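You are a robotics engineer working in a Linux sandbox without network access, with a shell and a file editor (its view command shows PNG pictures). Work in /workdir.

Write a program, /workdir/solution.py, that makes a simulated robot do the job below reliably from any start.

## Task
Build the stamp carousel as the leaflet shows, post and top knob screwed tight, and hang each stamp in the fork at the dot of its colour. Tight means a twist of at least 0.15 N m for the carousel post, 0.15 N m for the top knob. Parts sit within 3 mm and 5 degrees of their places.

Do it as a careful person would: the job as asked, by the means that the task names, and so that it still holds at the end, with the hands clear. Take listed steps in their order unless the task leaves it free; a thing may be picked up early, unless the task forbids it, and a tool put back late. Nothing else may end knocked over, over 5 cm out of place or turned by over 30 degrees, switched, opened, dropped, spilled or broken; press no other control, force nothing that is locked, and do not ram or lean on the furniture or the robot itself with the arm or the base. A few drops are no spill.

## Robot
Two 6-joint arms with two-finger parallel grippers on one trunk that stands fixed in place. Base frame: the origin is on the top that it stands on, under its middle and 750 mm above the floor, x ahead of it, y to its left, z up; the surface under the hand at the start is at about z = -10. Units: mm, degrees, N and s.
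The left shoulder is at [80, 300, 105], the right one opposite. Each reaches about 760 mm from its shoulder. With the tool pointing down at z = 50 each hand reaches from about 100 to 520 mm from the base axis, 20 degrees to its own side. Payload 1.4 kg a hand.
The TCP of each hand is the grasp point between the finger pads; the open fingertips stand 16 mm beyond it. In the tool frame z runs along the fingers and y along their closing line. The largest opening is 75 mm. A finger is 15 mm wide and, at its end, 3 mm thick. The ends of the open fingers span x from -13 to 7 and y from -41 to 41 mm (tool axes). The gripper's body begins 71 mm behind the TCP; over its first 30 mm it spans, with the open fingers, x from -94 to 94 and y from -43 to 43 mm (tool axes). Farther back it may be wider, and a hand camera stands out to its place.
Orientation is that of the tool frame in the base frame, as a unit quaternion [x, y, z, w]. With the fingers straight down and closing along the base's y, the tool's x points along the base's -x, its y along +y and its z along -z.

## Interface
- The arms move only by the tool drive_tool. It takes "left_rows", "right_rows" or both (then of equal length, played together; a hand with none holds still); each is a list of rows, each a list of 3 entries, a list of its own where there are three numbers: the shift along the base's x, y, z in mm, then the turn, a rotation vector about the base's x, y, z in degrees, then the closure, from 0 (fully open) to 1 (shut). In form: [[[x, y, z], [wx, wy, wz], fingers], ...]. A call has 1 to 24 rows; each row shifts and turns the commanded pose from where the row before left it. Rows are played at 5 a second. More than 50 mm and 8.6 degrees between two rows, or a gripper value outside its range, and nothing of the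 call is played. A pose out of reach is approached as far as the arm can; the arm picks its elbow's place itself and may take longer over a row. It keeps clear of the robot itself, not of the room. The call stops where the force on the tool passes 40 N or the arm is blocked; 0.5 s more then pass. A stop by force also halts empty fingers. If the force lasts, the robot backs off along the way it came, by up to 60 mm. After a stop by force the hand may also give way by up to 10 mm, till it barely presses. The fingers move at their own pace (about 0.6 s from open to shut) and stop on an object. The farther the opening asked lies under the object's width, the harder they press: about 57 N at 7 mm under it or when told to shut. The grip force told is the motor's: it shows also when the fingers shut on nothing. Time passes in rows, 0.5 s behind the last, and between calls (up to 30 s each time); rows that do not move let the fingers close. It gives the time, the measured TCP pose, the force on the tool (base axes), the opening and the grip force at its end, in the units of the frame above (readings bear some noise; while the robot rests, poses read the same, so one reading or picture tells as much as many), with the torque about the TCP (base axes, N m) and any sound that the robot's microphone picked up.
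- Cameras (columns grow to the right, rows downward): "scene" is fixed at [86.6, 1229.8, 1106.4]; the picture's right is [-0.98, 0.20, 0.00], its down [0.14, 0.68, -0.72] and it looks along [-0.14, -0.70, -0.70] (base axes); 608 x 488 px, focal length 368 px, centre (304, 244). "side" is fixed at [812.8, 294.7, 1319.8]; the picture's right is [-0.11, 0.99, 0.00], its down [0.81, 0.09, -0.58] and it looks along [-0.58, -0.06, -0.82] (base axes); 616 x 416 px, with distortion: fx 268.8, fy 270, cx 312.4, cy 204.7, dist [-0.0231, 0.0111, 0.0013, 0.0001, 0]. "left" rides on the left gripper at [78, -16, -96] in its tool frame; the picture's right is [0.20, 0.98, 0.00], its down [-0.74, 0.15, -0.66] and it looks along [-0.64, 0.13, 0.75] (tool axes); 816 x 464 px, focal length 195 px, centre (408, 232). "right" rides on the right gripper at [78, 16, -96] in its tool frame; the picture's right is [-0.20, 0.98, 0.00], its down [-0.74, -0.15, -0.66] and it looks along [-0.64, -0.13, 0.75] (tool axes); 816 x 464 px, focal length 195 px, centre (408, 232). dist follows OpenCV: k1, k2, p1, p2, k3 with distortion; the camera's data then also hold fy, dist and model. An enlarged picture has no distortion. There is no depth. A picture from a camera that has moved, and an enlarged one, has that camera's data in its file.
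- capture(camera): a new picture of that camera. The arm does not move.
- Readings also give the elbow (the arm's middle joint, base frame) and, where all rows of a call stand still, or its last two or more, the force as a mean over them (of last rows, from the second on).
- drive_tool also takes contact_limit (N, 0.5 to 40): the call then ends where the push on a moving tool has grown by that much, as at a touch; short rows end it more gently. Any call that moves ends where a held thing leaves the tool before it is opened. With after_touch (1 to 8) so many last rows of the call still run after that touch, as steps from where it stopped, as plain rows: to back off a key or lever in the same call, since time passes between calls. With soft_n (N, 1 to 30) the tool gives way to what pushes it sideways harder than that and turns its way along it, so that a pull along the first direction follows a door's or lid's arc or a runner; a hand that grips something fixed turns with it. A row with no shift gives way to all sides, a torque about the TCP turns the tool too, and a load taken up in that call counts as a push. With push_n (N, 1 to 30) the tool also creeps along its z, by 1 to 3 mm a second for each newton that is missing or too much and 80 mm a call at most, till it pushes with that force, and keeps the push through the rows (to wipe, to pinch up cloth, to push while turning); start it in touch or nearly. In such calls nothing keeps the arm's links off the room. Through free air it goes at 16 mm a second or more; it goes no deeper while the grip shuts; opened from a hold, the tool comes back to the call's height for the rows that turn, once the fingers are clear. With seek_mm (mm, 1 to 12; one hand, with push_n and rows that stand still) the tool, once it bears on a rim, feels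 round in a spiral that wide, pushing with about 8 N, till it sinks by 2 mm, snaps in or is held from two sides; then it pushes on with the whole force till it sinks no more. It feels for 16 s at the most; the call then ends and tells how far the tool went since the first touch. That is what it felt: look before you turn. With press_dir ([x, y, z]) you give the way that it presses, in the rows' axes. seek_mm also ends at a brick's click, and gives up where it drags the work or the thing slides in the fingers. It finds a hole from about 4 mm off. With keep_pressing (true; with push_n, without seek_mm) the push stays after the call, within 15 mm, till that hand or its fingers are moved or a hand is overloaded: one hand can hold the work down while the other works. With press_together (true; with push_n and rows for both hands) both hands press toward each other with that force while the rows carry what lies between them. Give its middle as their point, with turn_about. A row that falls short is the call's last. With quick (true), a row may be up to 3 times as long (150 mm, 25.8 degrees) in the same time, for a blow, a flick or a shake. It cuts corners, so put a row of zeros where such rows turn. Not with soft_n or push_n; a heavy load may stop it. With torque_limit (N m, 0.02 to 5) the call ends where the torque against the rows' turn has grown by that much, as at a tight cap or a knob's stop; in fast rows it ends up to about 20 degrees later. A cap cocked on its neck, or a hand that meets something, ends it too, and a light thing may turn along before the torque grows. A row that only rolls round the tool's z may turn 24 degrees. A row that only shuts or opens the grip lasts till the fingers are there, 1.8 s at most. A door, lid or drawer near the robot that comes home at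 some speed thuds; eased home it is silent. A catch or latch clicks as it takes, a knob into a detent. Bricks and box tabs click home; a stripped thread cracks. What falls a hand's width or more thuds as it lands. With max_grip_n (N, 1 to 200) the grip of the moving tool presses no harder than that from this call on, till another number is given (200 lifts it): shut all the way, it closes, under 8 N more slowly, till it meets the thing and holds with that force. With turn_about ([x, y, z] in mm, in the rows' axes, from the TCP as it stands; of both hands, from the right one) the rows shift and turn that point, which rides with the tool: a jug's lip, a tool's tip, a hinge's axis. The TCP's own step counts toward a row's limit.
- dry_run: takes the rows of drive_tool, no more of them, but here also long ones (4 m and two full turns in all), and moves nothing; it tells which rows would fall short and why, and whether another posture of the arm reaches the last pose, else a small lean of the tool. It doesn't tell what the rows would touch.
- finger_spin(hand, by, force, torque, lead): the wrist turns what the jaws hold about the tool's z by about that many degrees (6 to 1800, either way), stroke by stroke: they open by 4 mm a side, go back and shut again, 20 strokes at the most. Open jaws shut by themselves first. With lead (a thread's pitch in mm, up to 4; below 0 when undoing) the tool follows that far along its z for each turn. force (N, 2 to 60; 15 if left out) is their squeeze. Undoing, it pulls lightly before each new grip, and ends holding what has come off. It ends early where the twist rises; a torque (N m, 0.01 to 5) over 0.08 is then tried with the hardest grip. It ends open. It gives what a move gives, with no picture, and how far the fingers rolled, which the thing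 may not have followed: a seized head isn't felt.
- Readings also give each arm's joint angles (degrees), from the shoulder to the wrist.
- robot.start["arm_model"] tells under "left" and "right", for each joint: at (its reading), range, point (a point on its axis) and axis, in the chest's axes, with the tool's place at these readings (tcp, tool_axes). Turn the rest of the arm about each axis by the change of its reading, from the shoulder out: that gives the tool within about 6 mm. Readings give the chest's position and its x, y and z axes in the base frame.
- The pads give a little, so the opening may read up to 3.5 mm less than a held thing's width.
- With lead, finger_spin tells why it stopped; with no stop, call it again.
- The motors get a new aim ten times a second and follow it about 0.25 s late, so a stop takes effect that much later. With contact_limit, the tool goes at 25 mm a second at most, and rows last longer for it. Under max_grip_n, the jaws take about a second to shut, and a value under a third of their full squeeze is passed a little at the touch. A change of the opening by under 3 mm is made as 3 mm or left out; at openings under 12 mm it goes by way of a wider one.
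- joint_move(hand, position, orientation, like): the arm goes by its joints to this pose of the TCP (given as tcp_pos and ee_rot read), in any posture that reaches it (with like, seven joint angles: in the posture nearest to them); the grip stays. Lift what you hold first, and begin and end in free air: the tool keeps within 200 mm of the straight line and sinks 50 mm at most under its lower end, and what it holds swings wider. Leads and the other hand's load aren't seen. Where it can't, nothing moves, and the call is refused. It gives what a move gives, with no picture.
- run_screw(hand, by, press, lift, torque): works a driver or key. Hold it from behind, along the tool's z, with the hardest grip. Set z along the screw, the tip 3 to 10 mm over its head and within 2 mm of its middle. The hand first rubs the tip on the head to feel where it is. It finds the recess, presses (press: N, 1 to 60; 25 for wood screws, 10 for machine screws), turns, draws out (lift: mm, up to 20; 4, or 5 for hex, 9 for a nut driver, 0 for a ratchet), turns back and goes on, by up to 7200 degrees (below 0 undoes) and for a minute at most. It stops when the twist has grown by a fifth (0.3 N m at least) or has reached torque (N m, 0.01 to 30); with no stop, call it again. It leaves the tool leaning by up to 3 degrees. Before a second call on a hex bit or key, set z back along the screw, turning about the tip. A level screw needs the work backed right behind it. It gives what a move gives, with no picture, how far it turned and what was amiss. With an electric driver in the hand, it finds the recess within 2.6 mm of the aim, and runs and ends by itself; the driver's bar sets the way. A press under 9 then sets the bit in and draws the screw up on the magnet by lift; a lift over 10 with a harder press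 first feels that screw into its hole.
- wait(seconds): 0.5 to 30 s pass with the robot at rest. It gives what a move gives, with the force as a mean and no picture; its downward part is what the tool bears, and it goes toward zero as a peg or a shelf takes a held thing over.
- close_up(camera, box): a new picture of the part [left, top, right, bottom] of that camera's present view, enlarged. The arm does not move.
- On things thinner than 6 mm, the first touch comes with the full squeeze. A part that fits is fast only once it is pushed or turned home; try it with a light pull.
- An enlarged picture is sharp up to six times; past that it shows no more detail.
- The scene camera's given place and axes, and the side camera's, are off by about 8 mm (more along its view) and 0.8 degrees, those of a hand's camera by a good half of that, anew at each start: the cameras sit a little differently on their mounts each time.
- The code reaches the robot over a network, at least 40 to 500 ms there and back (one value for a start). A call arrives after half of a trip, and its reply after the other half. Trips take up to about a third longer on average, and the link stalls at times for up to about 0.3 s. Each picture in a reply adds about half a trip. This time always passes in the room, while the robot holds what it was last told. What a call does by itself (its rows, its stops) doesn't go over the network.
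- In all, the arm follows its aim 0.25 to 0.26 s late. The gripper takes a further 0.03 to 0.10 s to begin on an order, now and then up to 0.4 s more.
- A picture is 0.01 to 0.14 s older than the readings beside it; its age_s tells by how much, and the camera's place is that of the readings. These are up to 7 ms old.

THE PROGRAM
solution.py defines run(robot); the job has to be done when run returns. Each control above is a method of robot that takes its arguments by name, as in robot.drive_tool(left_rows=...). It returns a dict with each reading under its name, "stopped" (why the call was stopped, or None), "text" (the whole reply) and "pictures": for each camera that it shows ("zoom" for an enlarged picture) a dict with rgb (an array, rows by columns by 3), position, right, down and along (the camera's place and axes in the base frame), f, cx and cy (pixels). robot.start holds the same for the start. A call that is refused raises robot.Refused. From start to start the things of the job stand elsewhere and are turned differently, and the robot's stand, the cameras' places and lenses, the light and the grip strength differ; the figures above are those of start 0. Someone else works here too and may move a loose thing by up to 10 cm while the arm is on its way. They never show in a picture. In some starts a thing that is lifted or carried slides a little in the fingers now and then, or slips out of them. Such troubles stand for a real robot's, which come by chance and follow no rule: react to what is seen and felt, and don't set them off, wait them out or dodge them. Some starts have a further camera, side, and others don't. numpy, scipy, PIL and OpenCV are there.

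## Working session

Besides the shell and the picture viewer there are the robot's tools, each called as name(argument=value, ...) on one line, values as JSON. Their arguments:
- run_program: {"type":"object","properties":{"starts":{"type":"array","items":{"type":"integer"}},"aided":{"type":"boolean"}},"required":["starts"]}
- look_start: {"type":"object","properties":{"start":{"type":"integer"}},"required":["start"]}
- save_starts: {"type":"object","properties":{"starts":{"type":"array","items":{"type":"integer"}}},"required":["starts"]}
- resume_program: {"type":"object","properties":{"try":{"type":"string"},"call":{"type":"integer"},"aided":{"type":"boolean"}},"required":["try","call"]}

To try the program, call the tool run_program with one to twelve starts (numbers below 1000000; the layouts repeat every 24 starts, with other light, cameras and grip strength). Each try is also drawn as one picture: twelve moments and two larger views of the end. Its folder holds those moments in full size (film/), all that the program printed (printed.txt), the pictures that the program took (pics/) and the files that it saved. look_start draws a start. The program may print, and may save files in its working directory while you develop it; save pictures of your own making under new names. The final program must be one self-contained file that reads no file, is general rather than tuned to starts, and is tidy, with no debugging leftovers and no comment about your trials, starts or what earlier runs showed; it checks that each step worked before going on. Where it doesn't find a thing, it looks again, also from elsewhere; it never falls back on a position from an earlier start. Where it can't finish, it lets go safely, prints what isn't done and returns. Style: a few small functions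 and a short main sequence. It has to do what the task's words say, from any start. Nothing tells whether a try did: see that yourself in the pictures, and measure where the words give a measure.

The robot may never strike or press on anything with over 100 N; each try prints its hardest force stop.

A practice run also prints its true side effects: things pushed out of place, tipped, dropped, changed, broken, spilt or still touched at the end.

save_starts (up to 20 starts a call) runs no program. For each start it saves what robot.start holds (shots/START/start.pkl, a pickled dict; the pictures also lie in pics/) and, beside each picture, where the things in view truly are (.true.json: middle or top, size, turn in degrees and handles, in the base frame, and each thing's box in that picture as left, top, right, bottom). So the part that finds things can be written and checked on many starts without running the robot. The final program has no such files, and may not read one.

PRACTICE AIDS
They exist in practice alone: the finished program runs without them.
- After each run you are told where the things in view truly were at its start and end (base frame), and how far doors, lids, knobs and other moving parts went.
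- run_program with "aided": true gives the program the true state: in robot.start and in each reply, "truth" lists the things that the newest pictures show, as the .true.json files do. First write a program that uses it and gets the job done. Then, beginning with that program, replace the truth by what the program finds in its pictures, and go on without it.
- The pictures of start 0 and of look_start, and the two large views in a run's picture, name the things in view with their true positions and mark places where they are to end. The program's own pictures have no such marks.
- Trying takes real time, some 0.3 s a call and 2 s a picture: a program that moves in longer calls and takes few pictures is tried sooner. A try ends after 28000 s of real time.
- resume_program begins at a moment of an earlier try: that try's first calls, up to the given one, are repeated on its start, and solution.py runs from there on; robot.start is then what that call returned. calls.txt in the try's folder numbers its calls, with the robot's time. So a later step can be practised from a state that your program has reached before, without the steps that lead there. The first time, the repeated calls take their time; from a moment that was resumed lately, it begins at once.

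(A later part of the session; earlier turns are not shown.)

```bash
cd /workdir && cat src/50_survey.py src/55_find.py src/60_skills.py
```

```text
# ---------------------------------------------------------------- survey

# Joint angles for looking round with the left hand drawn in; the right arm mirrors them.
LOOKOUTS = np.array([(0, 5, -5, 85, -20, 20), (5, 0, 10, 75, -30, -100), (-20, -10, 20, 75, -25, -110),
                     (-35, 0, 0, 85, -25, -45), (-50, -10, 5, 80, 20, -25), (-60, -5, 5, 85, 5, -15),
                     (-60, 10, 5, 85, 30, 70), (-25, 0, 10, 75, 25, 85), (-10, -10, 15, 80, -10, 15)], float)
RAISED = LOOKOUTS + (0, -22, -5, 0, 0, 0)
PARKED = np.array([0., -20, 15, 65, 0, 0])


def tour(cell, arm, lookouts):
    """Takes a whole view from each lookout that the arm can get to."""
    for q in lookouts * (1 if arm.name == "left" else (-1, 1, 1, 1, -1, -1)) + arm.calibration[0]:
        if clearance(cell, arm, q, WIDE_OPEN, cell.bodies(), True) > 14:
            with suppress(NoWay):
                travel(cell, arm, q)
                yield View(arm)


def look_round(cell, arm):
    """Calibrates an arm and its camera's colours on the wheel and the foot. Gives the whole views taken."""
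    landmarks = {cell.wheel: spot_wheel, cell.foot: spot_foot}
    loose = [body for body in landmarks if body.T is None]
    views, sightings, fingers = [], [], None
    for lookouts in (LOOKOUTS, RAISED):
        for view in tour(cell, arm, lookouts):
            views.append(view)
            fingers = fingers or sight_fingers(arm)
            sightings += filter(None, [sight_landmark(arm, view, *entry) for entry in landmarks.items()])
            calibrate(arm, fingers, sightings, [body for body in loose if body.T is not None])
        if len(sightings) > 3 and all(body.T is not None for body in landmarks):
            break
    else:
        raise Trouble("cannot make out the wheel and the foot")
    arm.ready, arm.berth = True, PARKED
    for view in views:
        view.locate()
    grey = apply(cell.wheel.T, circle(Wheel.PLATE * EZ, 56, 9)[0])
    gain = 130 / np.ma.median(colours_at(views, grey), (0, 1)).filled(130)
    arm.balance = arm.balance * gain
    for view in views:
        view.image *= gain
    return views


def colours_at(views, places, screens=()):
    """The colour that each view shows at each place, masked where it shows none."""
    pixels = [view.project(places) for view in views]
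    hidden = np.array([sample(view.free, uv) < 2 for view, uv in zip(views, pixels)])
    for view, mask in zip(views, hidden):
        for body in screens:
            mask[~mask] = body.hides(places[~mask], view.eye)
    return np.ma.array([sample(view.image, uv) for view, uv in zip(views, pixels)], mask=np.stack(3 * [hidden], -1))


def find_desk(cell, views):
    """Finds the outline of the wooden top. The two edges with most light behind them lie along walls."""
    places = grid(np.arange(-500, 1300, 12), np.arange(-1200, 1200, 12), [0]).reshape(150, 200, 3)
    colours = np.ma.median(colours_at(views, places), 0).filled(0)
    patches = ndimage.label(ndimage.binary_opening(warmth(colours) > .125, iterations=2))[0]
    wood = patches == np.bincount(patches[patches > 0]).argmax()
    middle, size, turn = cv2.minAreaRect(places[wood][:, :2].astype(np.float32))
    cell.desk = Board(*size, turned(EZ, turn, (*middle, 0)))
    edges = [cell.desk.T @ turned(EZ, 90 * side) @ pose(size[side % 2] / 2 * EX) for side in range(4)]
    behind = grid((25, 40), np.linspace(-.4, .4, 30) * min(size), [0])
    edges.sort(key=lambda edge: np.percentile(np.r_[0, colours_at(views, apply(edge, behind)).compressed()], 20))
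    cell.walls = [Box((0, -2000, 0), (500, 2000, 2000), edge) for edge in edges[2:]]


def find_furnishings(cell, views):
    """Finds the boards and the leaflet, which are laid out along the desk, starting from the wheel."""
    layout = cell.wheel.T @ turned(EZ, 90)
    cell.boards = [Board(230, 270, pose((20, -25, 0))), Board(150, 250, pose((475, -40, 0)))]
    leaflet = Leaflet(turned(EX, 63.3, (260, 150, -BOARD)))
    for body, radius in zip(cell.boards + [leaflet], (50, 100, 130)):
        body.T = layout @ body.T
        best = sorted(views, key=lambda view: -len(view.edges(body)[0]))[:4]
        search(body, best, nudged(body.T, grid(*5 * [[0]], np.arange(-15, 16, 3))), radius, 9)
        fit(body, best, (20, 20, 1, .5, .5, 5), reach=8)
    cell.fixtures.append(leaflet)


# ---------------------------------------------------------------- finding the small parts

WOOD = 143, 116, 80
CERTAIN = 1.15


def votes(colours, rgb):
    """The share of the views that show a colour, for each place."""
    shown = ~colours.mask[..., 0]
    return sum(likeness(seen, rgb) * sure for seen, sure in zip(colours.data, shown)) / (shown.sum(0) + 1)


def patches(cell, places, own, wood, lost_at):
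    """The free places of a grid where a colour makes a small patch, best amid wood; the clearest first."""
    ring = abs(norm(grid(*2 * [np.arange(-5, 6)])) - 5).reshape(11, 11, 1) < .6
    own_round, wood_round = (ndimage.convolve(share, ring / ring.sum()) for share in (own, wood))
    strength = (ndimage.gaussian_filter(own, (1, 1, 0)) - own_round) * (wood_round + .25)
    places, strength = places[strength > .06], strength[strength > .06]
    strength *= np.all([body.room(places) > 2 for body in cell.bodies()], 0)
    strength *= (cell.desk.beside(places) < -10) & (norm((places - cell.foot.middle)[:, :2]) > 18)
    if lost_at is not None:
        strength *= np.exp(-norm(places - lost_at) / 200)
    while strength.any():
        place = places[strength.argmax()]
        strength[norm(places - place) < 30] = 0
        yield place


def resting_poses(cell, part, place):
    """For each way that a part may rest with its colour at a place, the poses that it may be swung to."""
    column = np.linspace(place * (1, 1, 0), place, 50)
    ground = column[np.any([body.room(column) <= 0 for body in cell.bodies()], 0)][-1]
    level = ground[2] <= BOARD + 2 and min(abs(board.beside(place)) for board in cell.boards) > 2.2 * part.radius
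    for rest in part.rests:
        rest = laid(part, rest, np.eye(4))
        core, propped = apply(rest, part.core), 0 < lean(rest) < 45
        if core[:, 2].min() - 16 < place[2] - ground[2] < core[:, 2].max() + 20 and not (propped and level):
            swings = np.arange(0, 360 if lean(rest) else 180 if isinstance(part, Stamp) else 1, min(12, 600 / part.height))
            yield turned(EZ, swings, ground) @ pose(-core.mean(0) * (1, 1, 0)) @ rest


def likeliest(part, views, poses):
    """The few of the poses that look best in the views, each shifted to where it does."""
    found = [(search(part, views, [T], 12 + part.height / 4, 3, disagree=2), part.T) for T in poses]
    return [T for _, T in sorted(found, key=itemgetter(0))[-3:]]


def try_pose(part, views, guess, others):
    """Fits a part in each view by itself, from a guess. Gives a score, up to about 2, and the poses."""
    scores, poses, tilt = [], [], 4 if lean(guess) > 1 else .7
    for view in views:
        share = track(part, view, [([guess], 11)], (3, 3, 3, tilt, tilt, 8), others)
        scores.append(share + search(part, [view], [part.T], 0, 1, others) - tilt / 40)
        poses.append(part.T)
    return np.mean(scores), poses[np.argmax(scores)], poses


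def label_vote(view, stamp, T):
    """Above zero where a view puts the lettering on the -y side of a stamp at T, below zero on the other."""
    stamp.T = T
    facing = unit(apply(inv(T), view.eye) - 10 * EZ)[1]
    strip = apply(T, grid(np.arange(-13, 13, .5), [10.2 * np.sign(facing)], (8, 10, 12)))
    shade = np.log(sample(view.image, view.project(strip[view.shows(strip, [stamp])])).mean(1) + 12)
    if len(shade) < 60:
        return 0
    lettering = np.clip(np.median(abs(shade[6:] - shade[:-6])) / .04 - 1, -1, 2)
    return -np.sign(facing) * max(0, abs(facing) - .2) * lettering


def examine(cell, part, place):
    """Looks at a place from several sides. Gives how well the part fits what rests there, and in which pose."""
    ghost, views, others = copy.copy(part), [], cell.loose() + cell.stack(Wheel, Stamp)
    ways, best = list(resting_poses(cell, part, place)), (0, None)
    for arm in islice(viewpoints(cell, place), 4 * bool(ways)):
        views = views[-1:] + [View(arm, place, 50 + 1.3 * part.height)]
        if len(views) < 2:
            continue
        guesses = [T for poses in ways for T in likeliest(ghost, views, poses)]
        score, T, poses = max((try_pose(ghost, views, T, others) for T in guesses), key=itemgetter(0))
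        side = sum(map(label_vote, views, 2 * [ghost], poses)) if isinstance(part, Stamp) else 1
        search(ghost, views, [T @ turned(EZ, 180 * (side < 0))], 10, 2, others, np.arange(-8, 9, 2))
        best = max(best, (score if abs(side) > .05 else min(score, CERTAIN), ghost.T), key=itemgetter(0))
        if not .75 < best[0] <= CERTAIN:
            break
    return best


def find_parts(cell, views):
    """Looks for the small parts whose places are not known; the tall ones first, whose ends look like others."""
    spans = [np.arange(low, high, 5) for low, high in cell.desk.bounds.T[:2].clip(-650, 650)]
    places = apply(cell.desk.T, grid(*spans, (12, 20, 56, 90))).reshape(*map(len, spans), -1, 3)
    places = places if cell.wheel.mounted else places[:, :, :-1]
    colours = colours_at(views, places, cell.stack(Wheel))
    wood = votes(colours, WOOD)
    for part in sorted(cell.missing(), key=lambda part: -part.height):
        best = (.95 if np.ptp(part.rgb) > 40 else 1.04), None
        for place in islice(patches(cell, places, votes(colours, part.rgb), wood, part.lost_at), 6):
            best = max(best, examine(cell, part, place), key=itemgetter(0))
            if best[0] > CERTAIN:
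                break
        part.T = best[1]


def survey(cell):
    """Calibrates the arms that are needed, and finds everything on the desk."""
    views = look_round(cell, cell.arms[0])
    cell.foot.mounted = True
    find_desk(cell, views)
    find_furnishings(cell, views)
    if min(board.T[1, 3] for board in cell.boards) < -150:
        views += look_round(cell, cell.arms[1])
    with suppress(Trouble):
        find_parts(cell, views)
        search_desk(cell)


def search_desk(cell):
    """Looks for missing parts round where they were lost, the carousel and the boards, and from the lookouts."""
    if cell.missing():
        places = [part.lost_at for part in cell.missing() if part.lost_at is not None]
        places += [body.T[:3, 3] for body in [cell.foot] + cell.boards]
        views = [View(arm) for place in places for arm in islice(viewpoints(cell, place), 3)]
        find_parts(cell, views + [view for arm in cell.arms if arm.ready for view in tour(cell, arm, LOOKOUTS[::2])])


# ---------------------------------------------------------------- handling

CARRYING_GRIP = 40


def close_view(arm, part):
    return View(arm, part.middle, max(2 * part.radius, part.height) + 28)


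def spins(part, angles):
    return turned(EZ, [0] if type(part) is Part else angles)


def refit(cell, arm, part):
    """Looks closely at a resting part and corrects its pose."""
    view, others, ghost = close_view(arm, part), cell.bodies(part), copy.copy(part)
    stages = [([part.T], 8), (part.T @ spins(part, np.arange(-18, 19, 6)), 16)]
    if track(ghost, view, stages, (5, 5, 2, 3, 3, 8), others) < .38:
        raise Trouble(f"the {part.name} is not where it was")
    part.T = ghost.T
    if lean(part.T) < 4:
        part.T = aligned(part.T)
        fit(part, [view], (3, 3, 1, .3, .3, 4), others, 1)


def refit_stack(cell, arm):
    """Corrects the pose of what is built so far. The wheel may have spun, or tipped toward its stamps."""
    stand, wheel = Group(cell.stack(Part)), cell.wheel
    if wheel.mounted:
        group, view = Group(cell.stack(Wheel, Stamp)), View(arm, wheel.middle, 200)
        tilt, others = 3 if isinstance(cell.handled, Stamp) else .25, cell.loose() + cell.stack(Part)
        tips = nudged(aligned(wheel.T), np.c_[np.zeros((9, 3)), np.r_[[0 * EZ], tilt * heading(45 * np.arange(8))]])
        stages = [([wheel.T], 3), (np.vstack(tips[:, None] @ spins(wheel, [-3, 0, 3])), 4),
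                  (wheel.T @ spins(wheel, np.arange(-15, 16, 3)), 10)]
    else:
        group, view = stand, View(arm, cell.stack(Part)[:2][-1].middle, 140)
        tilt, others, stages = .25, cell.loose(), [([stand.T], 8), ([stand.T], 16)]
    before = group.T
    if track(group, view, stages, (4, 4, 2, tilt, tilt, 3 if wheel.mounted else .01), others) < .35:
        group.T = before
        raise Trouble("the carousel is not where it was")
    if wheel.mounted:
        stand.T = pose(wheel.T[:3, 3] - before[:3, 3]) @ stand.T


def measure_load(cell, arm):
    """Looks at how the held part sits in the fingers, where it may have slid, swung or spun."""
    part, view = arm.load, close_view(arm, arm.load)
    swings = view.tool @ turned(EY, np.arange(-16, 17, 4), 10 * EZ) @ pose(-10 * EZ) @ part.in_hand
    spun = spins(part, np.arange(-12, 13, 4))
    stages = [(poses, 8) for poses in ([part.T], part.T @ spun, np.vstack(swings[:, None] @ spun))]
    pads = view.tool @ turned(EX, 90)
    share = track(part, view, stages, (2, 2, .5, 2, 6, 5), cell.stack(Wheel, Stamp), pads, (-1, 0, 1))
    if share < .3 or not arm.pinches(part):
        raise Trouble(f"the {part.name} has slipped")
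    part.in_hand = inv(view.tool) @ part.T


def reach_for(cell, arm, part, hold):
    """Brings the open fingers round a part."""
    cell.handled, arm.opening = part, part.width + 16
    travel(cell, arm, arm.solve(part.T @ backed(hold, part)))
    if part.mounted:
        refit_stack(cell, arm)
    else:
        refit(cell, arm, part)
    arm.settle(part.T @ backed(hold, part), 2.5)
    arm.line(part.T @ hold @ pose(-3 * EZ))
    arm.settle(part.T @ hold, 2.2)


def clasp(cell, arm, part, hold):
    reach_for(cell, arm, part, hold)
    offset = apply(inv(part.T @ hold), arm.tool[:3, 3])
    arm.grip(0, CARRYING_GRIP)
    if not arm.pinches(part):
        raise Trouble(f"missed the {part.name}")
    arm.load, part.in_hand, part.mounted = part, inv(hold @ pose(offset * (1, 0, 1))), False


def pick(cell, arm, part, hold):
    clasp(cell, arm, part, hold)
    arm.line(lifting(arm.tool)[-1])
    measure_load(cell, arm)


def hover(arm, T, tolerance=2):
    """Brings the held part to a nearby pose."""
    arm.settle(T @ inv(arm.load.in_hand), tolerance)


def lower(arm, T):
    """Eases the held part down, hopping aside where it catches. Tells whether it came to rest at the pose."""
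    goal, hops = T @ inv(arm.load.in_hand), [pose(1.3 * side) for side in heading(np.array([0, 120, 240]))]
    aside, left = np.eye(4), arm.tool[2, 3] - goal[2, 3]
    while left > -4:
        arm.rock(aside @ lifted(goal, left - 7))
        before, left = left, arm.tool[2, 3] - goal[2, 3]
        if left > before - 3:
            if left < 2.7 or not hops:
                break
            aside = hops.pop()
            arm.rock(aside @ lifted(goal, left + 2))
            left += 1
    return -4 < left < 2.7


def release(arm, part):
    arm.load = None
    arm.grip(part.width + 12)
    arm.haven = part.T @ backed(inv(part.T) @ arm.tool, part)
    arm.line(arm.haven)


def put_down(cell, arm, T):
    part = arm.load
    travel(cell, arm, arm.solve(lifting(T)[-1] @ inv(part.in_hand)))
    with suppress(Trouble):
        measure_load(cell, arm)
    hover(arm, lifted(T, 7), 3)
    lower(arm, T)
    part.T = T
    release(arm, part)
    refit(cell, arm, part)


def aside_options(cell, part, leaving):
    """Poses on free spots, standing or lying, with the costs of taking a part there and on to the grasps of leaving."""
    taking, lying = grasp_costs(cell, part, lifting(part.T)), lean(part.T) > 60
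    spots = free_spots(cell, part, max(part.radius, lying * part.height / 2))
    for rank, spot in enumerate(islice(spots, 12 if taking.min() < np.inf else 0)):
        upright = grasp_costs(cell, part, lifting(spot))
        onward = pairings(upright, upright if leaving is None else leaving).min((1, 2, 3), keepdims=True).clip(max=99)
        onward = onward[-np.arange(len(TURNS))] if isinstance(part, Stamp) and leaving is not None else onward.min()
        yield pairings(taking, upright) + onward + rank / 2, spot
        if lying and rank < 4:
            for T in laid(part, part.T if lean(part.T) < 130 else turned(EX, 90), spot @ turned(EZ, TURNS[::3])):
                there = grasp_costs(cell, part, lifting(T))
                rest = min((pairings(there, upright) + onward).min(), 200) + rank / 2
                yield pairings(taking, there)[:1 if isinstance(part, Stamp) else None] + rest, T


def drag_options(cell, shape, lump):
    """Short ways from the ends and the middle of a shape toward the open, with the costs of dragging it along them."""
    ground = apply(shape.T, shape.outline)[:, 2].min()
    for start in apply(shape.T, np.outer((.2, .5, .85), shape.height * EZ)):
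        for step in 25 * heading(TURNS[::2]) + EZ:
            way = pose((*start[:2], ground) + np.outer(range(4), step))
            room = open_room(cell, way[:, :3, 3], lump)
            stretch = min(abs(norm(way[-1, :3, 3] - arm.mount[:3, 3]) - 350) for arm in cell.arms if arm.ready)
            if room.min() >= min(room[0], shape.height / 2):
                yield grasp_costs(cell, lump, way, shape)[None] + stretch / 8 - min(room[-1], 90), way


def drag_out(cell, part):
    """Straddles a part that cannot be grasped as it rests, and drags it a little way by whatever hold that gives."""
    shape = copy.copy(part)
    part.lose()
    for radius in (14, 22, 31):
        lump = Part(part.name, [(radius, 0), (radius, 20)], pinch=9)
        with suppress(NoWay):
            way, arm, tilt, turn = cheapest(cell, *drag_options(cell, shape, lump))
            hold, arm.opening = grasp(lump, tilt, turn), lump.width + 12
            travel(cell, arm, arm.solve(way[0] @ backed(hold, lump)))
            arm.settle(way[0] @ hold, 2.5)
            arm.grip(0, 15)
            arm.line(way[-1] @ hold)
            lump.T, part.lost_at = way[-1], way[-1, :3, 3]
            return release(arm, lump)


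def set_aside(cell, part, leaving=None):
    """Stands a part on a free spot, fit for the grasps of leaving; or at least lays it there more handily."""
    try:
        T, arm, tilt, turn = cheapest(cell, *aside_options(cell, part, leaving))
    except NoWay:
        if part is not cell.wheel:
            drag_out(cell, part)
        raise
    pick(cell, arm, part, grasp(part, tilt, turn))
    put_down(cell, arm, T)


def clear_round(cell, point, radius, *staying):
    for part in cell.loose():
        if part not in staying and norm((part.middle - point)[:2]) < radius + part.radius:
            set_aside(cell, part)


def fetch(cell, part, way):
    """Carries a part to the far end of its way, changing grasp or arm if it must. Gives the arm and the spin."""
    for relays in range(4):
        leaving = grasp_costs(cell, part, way)
        if np.isinf(leaving.min()):
            break
        costs = pairings(grasp_costs(cell, part, lifting(part.T)), leaving)
        if isinstance(part, Stamp):
            costs[1:] = np.inf
        if costs.min() < 24 + 20 * relays:
            spin, arm, tilt, turn = cheapest(cell, (costs, np.eye(4)))
            pick(cell, arm, part, grasp(part, tilt, turn))
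            travel(cell, arm, arm.solve(way[-1] @ spin @ inv(part.in_hand)))
            return arm, spin
        set_aside(cell, part, leaving)
    raise Trouble(f"no way to bring the {part.name} to its place")
```

```bash
cd /workdir && cat src/70_build.py src/80_main.py dev/rec.py dev/aid.py dev/full.py
```

```text
# ---------------------------------------------------------------- assembly

SEATS = {"post": 16, "collar": 68, "wheel": 79, "spacer": 98, "knob": 108}
THREADS = {"post": 4, "knob": 5}
TIGHT = .23
FORK, FORK_APPROACH = 67.8, 112


def stack_on(cell, part):
    """Lowers a part over the stud or the post."""
    foot, seat = cell.foot, SEATS[part.name] + THREADS.get(part.name, 0)
    tip = max(apply(below.T, below.height * EZ)[2] for below in cell.stack(Part)) - foot.T[2, 3]
    if isinstance(part, Wheel):
        clear_round(cell, foot.middle, part.radius + 10, part)
    arm, spin = fetch(cell, part, foot.T @ lifted(np.eye(4), [seat, tip + 22]))
    for above in (18, 6, 6, 6):
        measure_load(cell, arm)
        hover(arm, foot.T @ lifted(spin, tip + above))
        if not isinstance(part, Wheel):
            refit_stack(cell, arm)
        if above < 10 and lower(arm, foot.T @ lifted(spin, seat)):
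            break
    else:
        raise Trouble(f"the {part.name} does not go down")
    part.T, part.mounted = foot.T @ lifted(spin, seat), True
    release(arm, part)
    return arm


def screw(cell, part):
    """Spins a part down with a light grip, which slips at the seat, then tightens it with a firm one."""
    proud = np.clip(part.T[2, 3] - seat(cell, part)[2, 3], 0, THREADS[part.name])
    costs = grasp_costs(cell, part, [lifted(part.T, -proud), part.T])
    room = clockwise_room(costs < max(14, costs.min() + 8)).clip(max=195)
    costs = np.where(room >= 60, costs / 4 - room / 15, np.inf)
    sweep, (_, arm, tilt, turn) = room.flat[costs.argmin()], cheapest(cell, (costs[None], part.T))
    hold, rubbing = grasp(part, tilt, turn), []
    reach_for(cell, arm, part, hold)

    def arc(start, end):
        angles = np.linspace(start, end, 25)[1:]
        return part.T @ lifted(turned(EZ, -angles), -angles / 150) @ hold

    for _ in range(0, 360 * (THREADS[part.name] + 4), sweep - 10):
        sunk = min(proud, sweep / 360)
        end = sweep - 20 * (proud - sunk < .5)
        arm.grip(0, max(8, 200 / part.width))
        if not arm.pinches(part):
            raise Trouble(f"missed the {part.name}")
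        arm.through(arc(0, end), 1)
        if end < sweep:
            rubbing.append(arm.twist)
            arm.grip(0)
            for end in range(end + 4, sweep + 1, 4):
                arm.through(arc(end - 4, end))
                twist = arm.twist - np.clip(np.median(rubbing), .08, .2)
                if twist > TIGHT:
                    part.T = seat(cell, part)
                    release(arm, part)
                    return arm
                if twist < .08:
                    break
        arm.grip(part.width + 14)
        part.T, proud = lifted(part.T, -sunk), proud - sunk
        arm.through(arc(end, 0), 2, quick=True)
        arm.rock(part.T @ hold)
    raise Trouble(f"the {part.name} does not tighten")


def fork(cell, stamp, out=FORK, above=0):
    """A stamp's pose at the fork of its colour, label outward."""
    facing = cell.wheel.T @ turned(EZ, 45 * list(COLOURS).index(stamp.colour))
    return facing @ turned(EZ, 90, (out, 0, Wheel.PLATE - Stamp.CHIN + above))


def steer(cell, arm, out, above, tolerance):
    """Brings the held stamp, by eye, to a place before its fork or in it, where the wheel hides most of it."""
    stamp, chin = arm.load, pose(Stamp.CHIN * EZ)
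    for _ in range(3):
        hover(arm, fork(cell, stamp, out, above))
        refit_stack(cell, arm)
        if out > cell.wheel.radius:
            measure_load(cell, arm)
        miss = twist_between(stamp.T @ chin, fork(cell, stamp, out, above) @ chin)
        if norm(miss * (1, 1, .4, .2, .2, .6)) < tolerance:
            break


def hang(cell, stamp):
    """Slides a stamp into its fork, or on to the fork's end if it hangs there already."""
    way = [fork(cell, stamp), fork(cell, stamp, FORK_APPROACH, 10)]
    clear_round(cell, way[1][:3, 3], stamp.radius + 8, stamp)
    if stamp.mounted:
        _, arm, tilt, turn = cheapest(cell, (grasp_costs(cell, stamp, way)[None], stamp.T))
        clasp(cell, arm, stamp, grasp(stamp, tilt, turn))
        arm.haven = way[1] @ inv(stamp.in_hand)
    else:
        arm, _ = fetch(cell, stamp, way)
        steer(cell, arm, 102, 10, 2.5)
    steer(cell, arm, FORK + 2, 8, 4)
    steer(cell, arm, FORK, .5, 1.5)
    stamp.T, stamp.mounted = fork(cell, stamp), True
    release(arm, stamp)
    return arm


def seat(cell, part):
    return fork(cell, part) if isinstance(part, Stamp) else cell.foot.T @ pose(SEATS[part.name] * EZ)


def check_seat(cell, arm, part):
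    """Looks whether a part is at its place on the carousel. Tells whether it sits well there."""
    place, shown = seat(cell, part), copy.copy(getattr(part, "head", part))
    others = [body for body in cell.stack(Part, Stamp) if body is not part]
    poses = [place, fork(cell, part, FORK + 12)] if isinstance(part, Stamp) else [place]
    view = View(arm, apply(place, shown.core.mean(0)), np.ptp(shown.core) + 40)
    share = track(shown, view, [(poses, 6)], (3, 3, .3, .3, .3, .1), others)
    good = norm((shown.T - place)[:3, 3]) < 2.2
    if share + search(shown, [view], [shown.T], 0, 1, others) < 1.05:
        part.lose()
    else:
        part.T, part.mounted = place if good else shown.T, True
    return part.mounted and good


def install(cell, part):
    """Puts a part in its place, screws it tight if it has a thread, and checks how it sits."""
    arm = None
    if isinstance(part, Stamp):
        arm = None if part.done else hang(cell, part)
    elif not part.mounted:
        arm = stack_on(cell, part)
    if part.name in THREADS:
        arm = screw(cell, part)
    if arm:
        refit_stack(cell, arm)
        if part is not cell.wheel and not check_seat(cell, arm, part):
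            raise Trouble(f"the {part.name} does not sit right")
    part.done = True


# ---------------------------------------------------------------- recovery

def leave_load(cell, arm):
    """Puts the held part down on a free spot, leaning as it is."""
    part = arm.load
    for spot in islice(free_spots(cell, part, max(part.radius, part.height / 2 * (lean(part.T) > 45))), 20):
        poses = laid(part, aligned(part.T) if lean(part.T) < 45 else part.T, spot @ turned(EZ, TURNS))
        q = arm.solve(np.array(lifting(poses)) @ inv(part.in_hand))
        room = np.minimum(arm.slack(q), clearance(cell, arm, q, part.width + 12, cell.bodies(part))).min(0)
        if room.max() > 3:
            return put_down(cell, arm, poses[np.where(room > 3, norm(q[0] - arm.q), np.inf).argmin()])
    raise Trouble(f"no place to leave the {part.name}")


def free_hand(cell, arm):
    """Draws a hand back into the open, and puts down what it still holds."""
    if arm.load:
        arm.grip(0, CARRYING_GRIP)
        arm.load = arm.load if arm.pinches(arm.load) else None
    if not arm.load and not arm.opening:
        arm.grip(max(arm.gap, cell.handled.width) + 12)
    haven = lifted(arm.tool, 15) if arm.haven is None else arm.haven
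    if norm(twist_between(arm.tool, haven)) > 4:
        arm.haven = None
        with suppress(Trouble):
            arm.line(lifted(arm.tool, max(0, haven[2, 3] - arm.tool[2, 3])))
            arm.line(haven)
        arm.command = None
    if arm.load:
        leave_load(cell, arm)


def respot(cell, group, spot, levels):
    """Finds the wheel or the foot again near where it was. Gives the arm that looks at it."""
    before = group.T
    places = before[:3, 3] * (1, 1, 0) + grid(*2 * [np.arange(-140, 141, 4)], levels)
    for arm in islice(viewpoints(cell, before[:3, 3]), 4):
        if spot(group, View(arm), places) > .45:
            return next(viewpoints(cell, group.T[:3, 3]), arm)
        group.T = before
    raise Trouble(f"cannot find the {group.first.name}")


def relocate(cell):
    """Finds the wheel and the carousel again."""
    wheel, stand = cell.wheel, Group(cell.stack(Part))
    arm = respot(cell, Group([wheel] + cell.stack(Stamp)), spot_wheel, (BOARD / 2, SEATS["wheel"]))
    wheel.mounted = wheel.T[2, 3] > BOARD
    if wheel.mounted:
        stand.T = pose(wheel.T[:3, 3] * (1, 1, 0))
    else:
        refit(cell, arm, wheel)
        arm = respot(cell, stand, spot_foot, [0])
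    refit_stack(cell, arm)


def inspect(cell, parts):
    """Looks from several sides whether parts are at their places on the carousel."""
    for arm in islice(viewpoints(cell, cell.stack(Part)[-1].middle), 3):
        refit_stack(cell, arm)
        for part in list(parts):
            good = check_seat(cell, arm, part)
            part.done = good and isinstance(part, Stamp)
            if good:
                parts.remove(part)
        if not parts:
            break


def recover(cell, part):
    """Frees the hands, and finds out anew where the carousel and the parts in doubt are."""
    try:
        for arm in cell.arms:
            free_hand(cell, arm)
    finally:
        for doubtful in {part, cell.handled} - {None, cell.wheel, *(arm.load for arm in cell.arms)}:
            if not doubtful.mounted:
                doubtful.lose()
    relocate(cell)
    inspect(cell, {part, *cell.stack(Stamp)} - {cell.wheel})
    search_desk(cell)
    if part.T is None:
        raise Trouble(f"cannot find the {part.name}")


# ---------------------------------------------------------------- the job

HANGING_ORDER = ["yellow", "green", "blue", "red", "black", "orange", "white", "purple"]
TRIES = 7


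def undone(cell):
    names = [*SEATS, *(colour + " stamp" for colour in HANGING_ORDER)]
    return [cell.parts[name] for name in names if not cell.parts[name].done]


def attempt(robot, cell, part):
    """Tries once to install a part. After the last one, it checks that all stamps still hang."""
    try:
        if cell.upset or part.T is None:
            recover(cell, part)
        cell.upset = False
        install(cell, part)
        if not undone(cell):
            inspect(cell, cell.stack(Stamp))
    except (Trouble, robot.Refused) as trouble:
        print(f"Setback with the {part.name}: {trouble}")
        cell.upset, part.done = True, False
        for arm in cell.arms:
            arm.shunned.append(arm.q)


def build(robot, cell):
    """Installs the parts in their order; a stamp that cannot be hung is passed over."""
    tries = Counter()
    while pending := [part for part in undone(cell) if tries[part] < TRIES or part.name in SEATS]:
        if tries[pending[0]] == TRIES:
            break
        tries[pending[0]] += 1
        attempt(robot, cell, pending[0])


def stand_clear(robot, cell):
    for arm in 2 * cell.arms:
        with suppress(Trouble, robot.Refused):
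            free_hand(cell, arm)
            if abs(arm.q - arm.berth).max() > 8:
                travel(cell, arm, arm.berth)


def run(robot):
    cell = Cell(robot)
    try:
        survey(cell)
        build(robot, cell)
    except (Trouble, robot.Refused) as trouble:
        print(f"Cannot begin: {trouble}")
    stand_clear(robot, cell)
    left = ", ".join(part.name for part in undone(cell))
    print(f"Not done: {left}" if left else "The carousel is built and all stamps hang.")


# ================================================================ practice harness
import pickle as _pk, time as _time, traceback as _tb, os as _os
np.set_printoptions(precision=2, suppress=True, linewidth=250)
cv2.setNumThreads(1)
def log(*a):
    with open('log.txt', 'a') as f: print(f'[{_R.n} {_R.clock:.0f}s cpu{_time.process_time():.0f}]', *a, file=f)
class Rec:
    def __init__(s, robot):
        s.robot, s.start, s.Refused, s.n, s.clock, s.truth = robot, robot.start, robot.Refused, 0, robot.start['clock'], {}
        s.keep('start', {}, s.start)
    def keep(s, name, kw, r):
        s.clock = r.get('clock', s.clock); s.last = r
        for t in r.get('truth') or []:
            if 'centre' in t and t['centre'][2] > -50: s.truth[t['name']] = t
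        slim = dict(r); slim['pictures'] = {k: {a: b for a, b in p.items() if a != 'rgb'} for k, p in (r.get('pictures') or {}).items()}
        with open('rec.pkl', 'ab') as f: _pk.dump((s.n, name, kw, slim), f)
        extra = [l for l in r['text'].split('\n') if l and not l.startswith(('left_', 'right_', 'chest', 'head pan', 'clock', 'left joints allow', 'right joints allow'))]
        if extra and name not in ('capture', 'close_up', 'start'): log('TEXT', name, ' | '.join(extra)[:400])
    def __getattr__(s, name):
        def call(**kw):
            s.n += 1
            r = getattr(s.robot, name)(**kw); s.keep(name, kw, r); return r
        return call
def harness(main):
    def run(robot):
        global _R
        _R = Rec(robot)
        try: main(_R)
        except Exception: log(_tb.format_exc()); print(_tb.format_exc()[-300:])
        log('END')
    return run
def draw(v, bodies=(), others=()):
    im = (255 * (v.image[:, :, ::-1] / 255) ** .75).astype(np.uint8).copy()
    im[cv2.morphologyEx(v.free, cv2.MORPH_GRADIENT, np.ones((2, 2), np.uint8)) > 0] = (255, 0, 255)
    for b in bodies:
        for u in v.project(v.edges(b, [*bodies, *others])[0]): cv2.circle(im, tuple((u * 16).astype(int)), 14, (0, 255, 0), -1, cv2.LINE_AA, 4)
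    return im

NAMES = {'foot': 'carousel foot', 'post': 'carousel post', 'collar': 'brass collar', 'wheel': 'stamp wheel', 'spacer': 'nylon spacer', 'knob': 'top knob'}
def true_of(name):
    return _R.truth.get(NAMES.get(name)) or next((t for n, t in _R.truth.items() if n.endswith('stamp') and name.endswith('stamp') and n.split()[0] == name.split()[0]), None)
def tr(*names):
    return ' '.join(f"{n}:{t['centre']} y{t['yaw']} t{t['tilt']}" for n in names if (t := true_of(n)))
def true_pose(n):
    t = true_of(n); return _S['G'] @ turned(EZ, t['yaw'] - 90 * (n == 'wheel'), (*t['centre'][:2], t['foot_top_z'][0]))
_S = dict(G=None, k=0, quiet=0, tried=[], votes=[])
def gauge(cell):
    f, w = true_of('foot'), true_of('wheel')
    if f and w and _S['G'] is None:
        a = wrap(bearing(cell.wheel.T[:3, 3] - cell.foot.T[:3, 3]) - bearing(np.subtract(w['centre'], f['centre'])))
        _S['G'] = turned(EZ, a, cell.foot.T[:3, 3]) @ pose(-np.array([*f['centre'][:2], f['foot_top_z'][0]]))
def around(name):
    def deco(g):
        f = globals()[name]; globals()[name] = lambda *a, **k: g(f, *a, **k)
    return deco
def _by(n=2): return [x.name for x in _tb.extract_stack() if x.name[0] not in '_<'][-n:]
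def _err(b, T=None):
    b = getattr(b, 'first', b); T = b.T if T is None else T
    t = _S['G'] is not None and hasattr(b, 'name') and true_of(b.name)
    return f"err {(apply(T, b.height / 2 * EZ) - apply(_S['G'], t['centre'])).round()} y{wrap(bearing(T[:3, 0]) - bearing(true_pose(b.name)[:3, 0])) * (type(b) != Part):.0f} t{t['tilt']}" if t else ''
def _note(what, share, before, body, views, others=()):
    _S['k'] += 1; k = _S['k']; ps = list(getattr(body, 'places', [body])); n = getattr(ps[0], 'name', 'box'); _os.makedirs('fits', exist_ok=True)
    log(f'#{k}', what, n, f'{share:.2f}', 'at', body.T[:3, 3].round(1), f'lean {lean(body.T):.1f}', 'moved', twist_between(before, body.T).round(1), _err(body))
    for i, v in enumerate(views[-2:]): cv2.imwrite(f'fits/{k:03d}{"ab"[i]}_{n.split()[0]}_{share:.2f}.jpg', draw(v, [body], others))
    with open('fits.pkl', 'ab') as f: _pk.dump((k, [(getattr(b, 'name', 'box'), b.T) for b in ps], [(v.n, v.T, v.tool, v.gap) for v in views], share, [(b.name, b.T) for b in others if hasattr(b, 'name')], what, before, [v.arm.balance for v in views]), f)
@around('fit')
def _f(f, body, views, spread, others=(), *a, **k):
    before = body.T; r = f(body, views, spread, others, *a, **k)
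    if not _S['quiet']: _note(_by(1)[0], r[0], before, body, views, others)
    return r
@around('track')
def _f(f, body, view, stages, spread, others=(), *a, **k):
    before = body.T; _S['quiet'] += 1
    try: r = f(body, view, stages, spread, others, *a, **k)
    finally: _S['quiet'] -= 1
    if not _S['quiet']: _note(_by(1)[0], r, before, body, [view], others)
    return r
@around('try_pose')
def _f(f, part, views, guess, others):
    _S['quiet'] += 1
    try: r = f(part, views, guess, others)
    finally: _S['quiet'] -= 1
    _S['tried'].append((_R.n, r, views)); return r
@around('label_vote')
def _f(f, *a):
    r = f(*a); _S['votes'].append(round(float(r), 2)); return r
@around('examine')
def _f(f, cell, part, place):
    _S['tried'], _S['votes'] = [], []; r = f(cell, part, place); T = r[1] if r[0] > .95 else None; t = _S['G'] is not None and true_of(part.name)
    log('examine', part.name, place.round(), 'off', t and norm((place - apply(_S['G'], t['centre']))[:2]).round(), 'FOUND ' + _err(part, T) + f' lean {lean(T):.0f}' if T is not None else 'no', 'votes', _S['votes'])
    for n in sorted({x[0] for x in _S['tried']}):
        L = sorted([x for x in _S['tried'] if x[0] == n], key=lambda x: -x[1][0]); ghost = copy.copy(part)
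        log('  tried', ' '.join(f'{x[1][0]:.2f}/{lean(x[1][1]):.0f}' for x in L[:7]))
        for v, ghost.T in zip(L[0][2], L[0][1][2]): _note('examine', L[0][1][0], ghost.T, ghost, [v])
    return r
@around('look_round')
def _f(f, cell, arm):
    r = f(cell, arm); gauge(cell); _S['cell'] = cell; log('calib', arm.name, arm.calibration.round(2).tolist()); return r
def _state(cell, what):
    robots = [a.robot for a in cell.arms]
    for a in cell.arms: a.robot = None
    def plain(o):
        if isinstance(o, (Body, Arm, Cell)): return ('obj', type(o).__name__, id(o), {k: plain(v) for k, v in vars(o).items()})
        if isinstance(o, list): return [plain(x) for x in o]
        if isinstance(o, dict): return {k: plain(v) for k, v in o.items()}
        return o
    with open('states.pkl', 'ab') as f: _pk.dump((_R.n, what, plain(cell), _S['G']), f)
    for a, r in zip(cell.arms, robots): a.robot = r
def revive(s, robot, made=None):
    made = {} if made is None else made
    if isinstance(s, tuple) and len(s) == 4 and isinstance(s[0], str) and s[0] == 'obj':
        if s[2] not in made:
            o = made[s[2]] = object.__new__(globals()[s[1]]); vars(o).update(revive(s[3], robot, made))
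            if s[1] == 'Arm': o.robot = robot
        return made[s[2]]
    if isinstance(s, list): return [revive(x, robot, made) for x in s]
    if isinstance(s, dict): return {k: revive(v, robot, made) for k, v in s.items()}
    return s
@around('find_parts')
def _f(f, cell, views):
    _state(cell, ('find_parts', [(v.n, v.T, v.tool, v.gap, v.arm.balance) for v in views])); log('find_parts', len(views), [n for n, p in cell.parts.items() if p.T is None]); return f(cell, views)
@around('cheapest')
def _f(f, cell, *o):
    r = f(cell, *o); log('grasp', _by(1)[0], r[1].name, r[2], r[3], f'cost {min(c.min() for c, _ in o):.0f}'); return r
@around('check_seat')
def _f(f, cell, arm, part):
    r = f(cell, arm, part); log('seat', part.name, part.mounted, r, f"score {_S['last']:.2f}"); return r
@around('search')
def _f(f, *a, **k):
    r = _S['last'] = f(*a, **k); return r
for _n in ('install', 'recover'):
    @around(_n)
    def _f(f, cell, part, _n=_n):
        _state(cell, (_n, part.name)); log('BEGIN', _n, part.name); r = f(cell, part); log('DONE', _n, tr(part.name)); return r
_vi = View.__init__
def _vinit(s, *a, **k): _vi(s, *a, **k); s.n = _R.n
View.__init__ = _vinit
_ro = Arm.rock
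def _rock(s, goal): _ro(s, goal); log('rock', _by(1)[0], s.tool[:3, 3].round(1), twist_between(goal, s.tool).round(1), np.round(_R.last[s.name + '_wrist_force']), s.gap)
Arm.rock = _rock
def _trouble(s, *a): Exception.__init__(s, *a); log('TROUBLE', *a, _by(7))
Trouble.__init__ = _trouble
_dr = Arm.drive
def _drive(s, aims, *a, **k):
    m0, a0 = s.motors, s.aim; r = _dr(s, aims, *a, **k)
    with open('drives.pkl', 'ab') as f: _pk.dump(dict(n=_R.n, arm=s.name, m0=m0, a0=a0, m=s.motors, a=s.aim, k=len(aims), load=s.load and s.load.name, by=_by(4), tool=s.tool, gap=s.gap, F=_R.last[s.name + '_wrist_force'], T=_R.last[s.name + '_wrist_torque']), f)
    return r
Arm.drive = _drive
run = harness(run)
```

```bash
cd /workdir && cp -r src src_bak28 && ./mk.sh src/*.py dev/rec.py dev/aid.py dev/full.py && wc solution.py && cat r.sh l.sh v.sh dev/h2.py
```

```text
 1919 11388 88631 solution.py
#!/bin/bash
# r.sh RUN from to [width] [regex]
./lg.sh $1 ${4:-150} | sed 's/ [0-9]*s\]/]/; s/-0\.\([] ]\)/0\1/g; s/\.\([] ]\)/\1/g; s/ \]/]/g; s/ stamp//' | awk -v a=$2 -v b=$3 '{n=substr($1,2)+0} n>=a&&n<=b' | grep -E "${5:-.}"
#!/bin/bash
# l.sh RUN pattern before after
./lg.sh $1 ${5:-150} | sed 's/ [0-9]*s\]/]/; s/-0\.\([] ]\)/0\1/g; s/\.\([] ]\)/\1/g' | grep -E -m${6:-9} -B${3:-0} -A${4:-0} "$2"
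#!/bin/bash
# v.sh cols width RUN k k k [RUN k k ...]
c=$1; w=$2; shift 2; f=()
for a in "$@"; do if [[ $a == *start* ]]; then r=$a; else f+=(/workdir/runs/$r/fits/$(printf %03d $a)[ab]_*); fi; done
python3 /workdir/mont.py /tmp/m.png $c $w "${f[@]}"
from off import *
for run in sys.argv[1:]:
  R=records(run);hist={};W=None;print('==',run,*[f"{s[1][1][:3]}{'!'*(s[1][0]=='recover')}:{s[0]}" for s in states(run) if s[1][0] in('install','recover')])
  for n,name,kw,r in R:
    T={t['name']:t for t in r.get('truth') or [] if 'centre' in t}
    W=T.get('stamp wheel')
    for k,t in T.items():
        if W and W['centre'][2]>50 and k.endswith('stamp') and abs(t['centre'][2]-W['centre'][2]+17)<14:
            d=np.subtract(t['centre'],W['centre']);rr=norm(d[:2]);y=wrap(t['yaw']-W['yaw']-45*list(COLOURS).index(k.split()[0]));h=hist.setdefault(k,[])
            if 60<rr<80:
                if not h or abs(y-h[-1][2])>1.8:h.append((n,rr,y,t['tilt']))
  for k,v in hist.items():print(k.split()[0],*[f'{n}:{rr:.0f}/{y:.0f}/t{t:.0f}' for n,rr,y,t in v])
```

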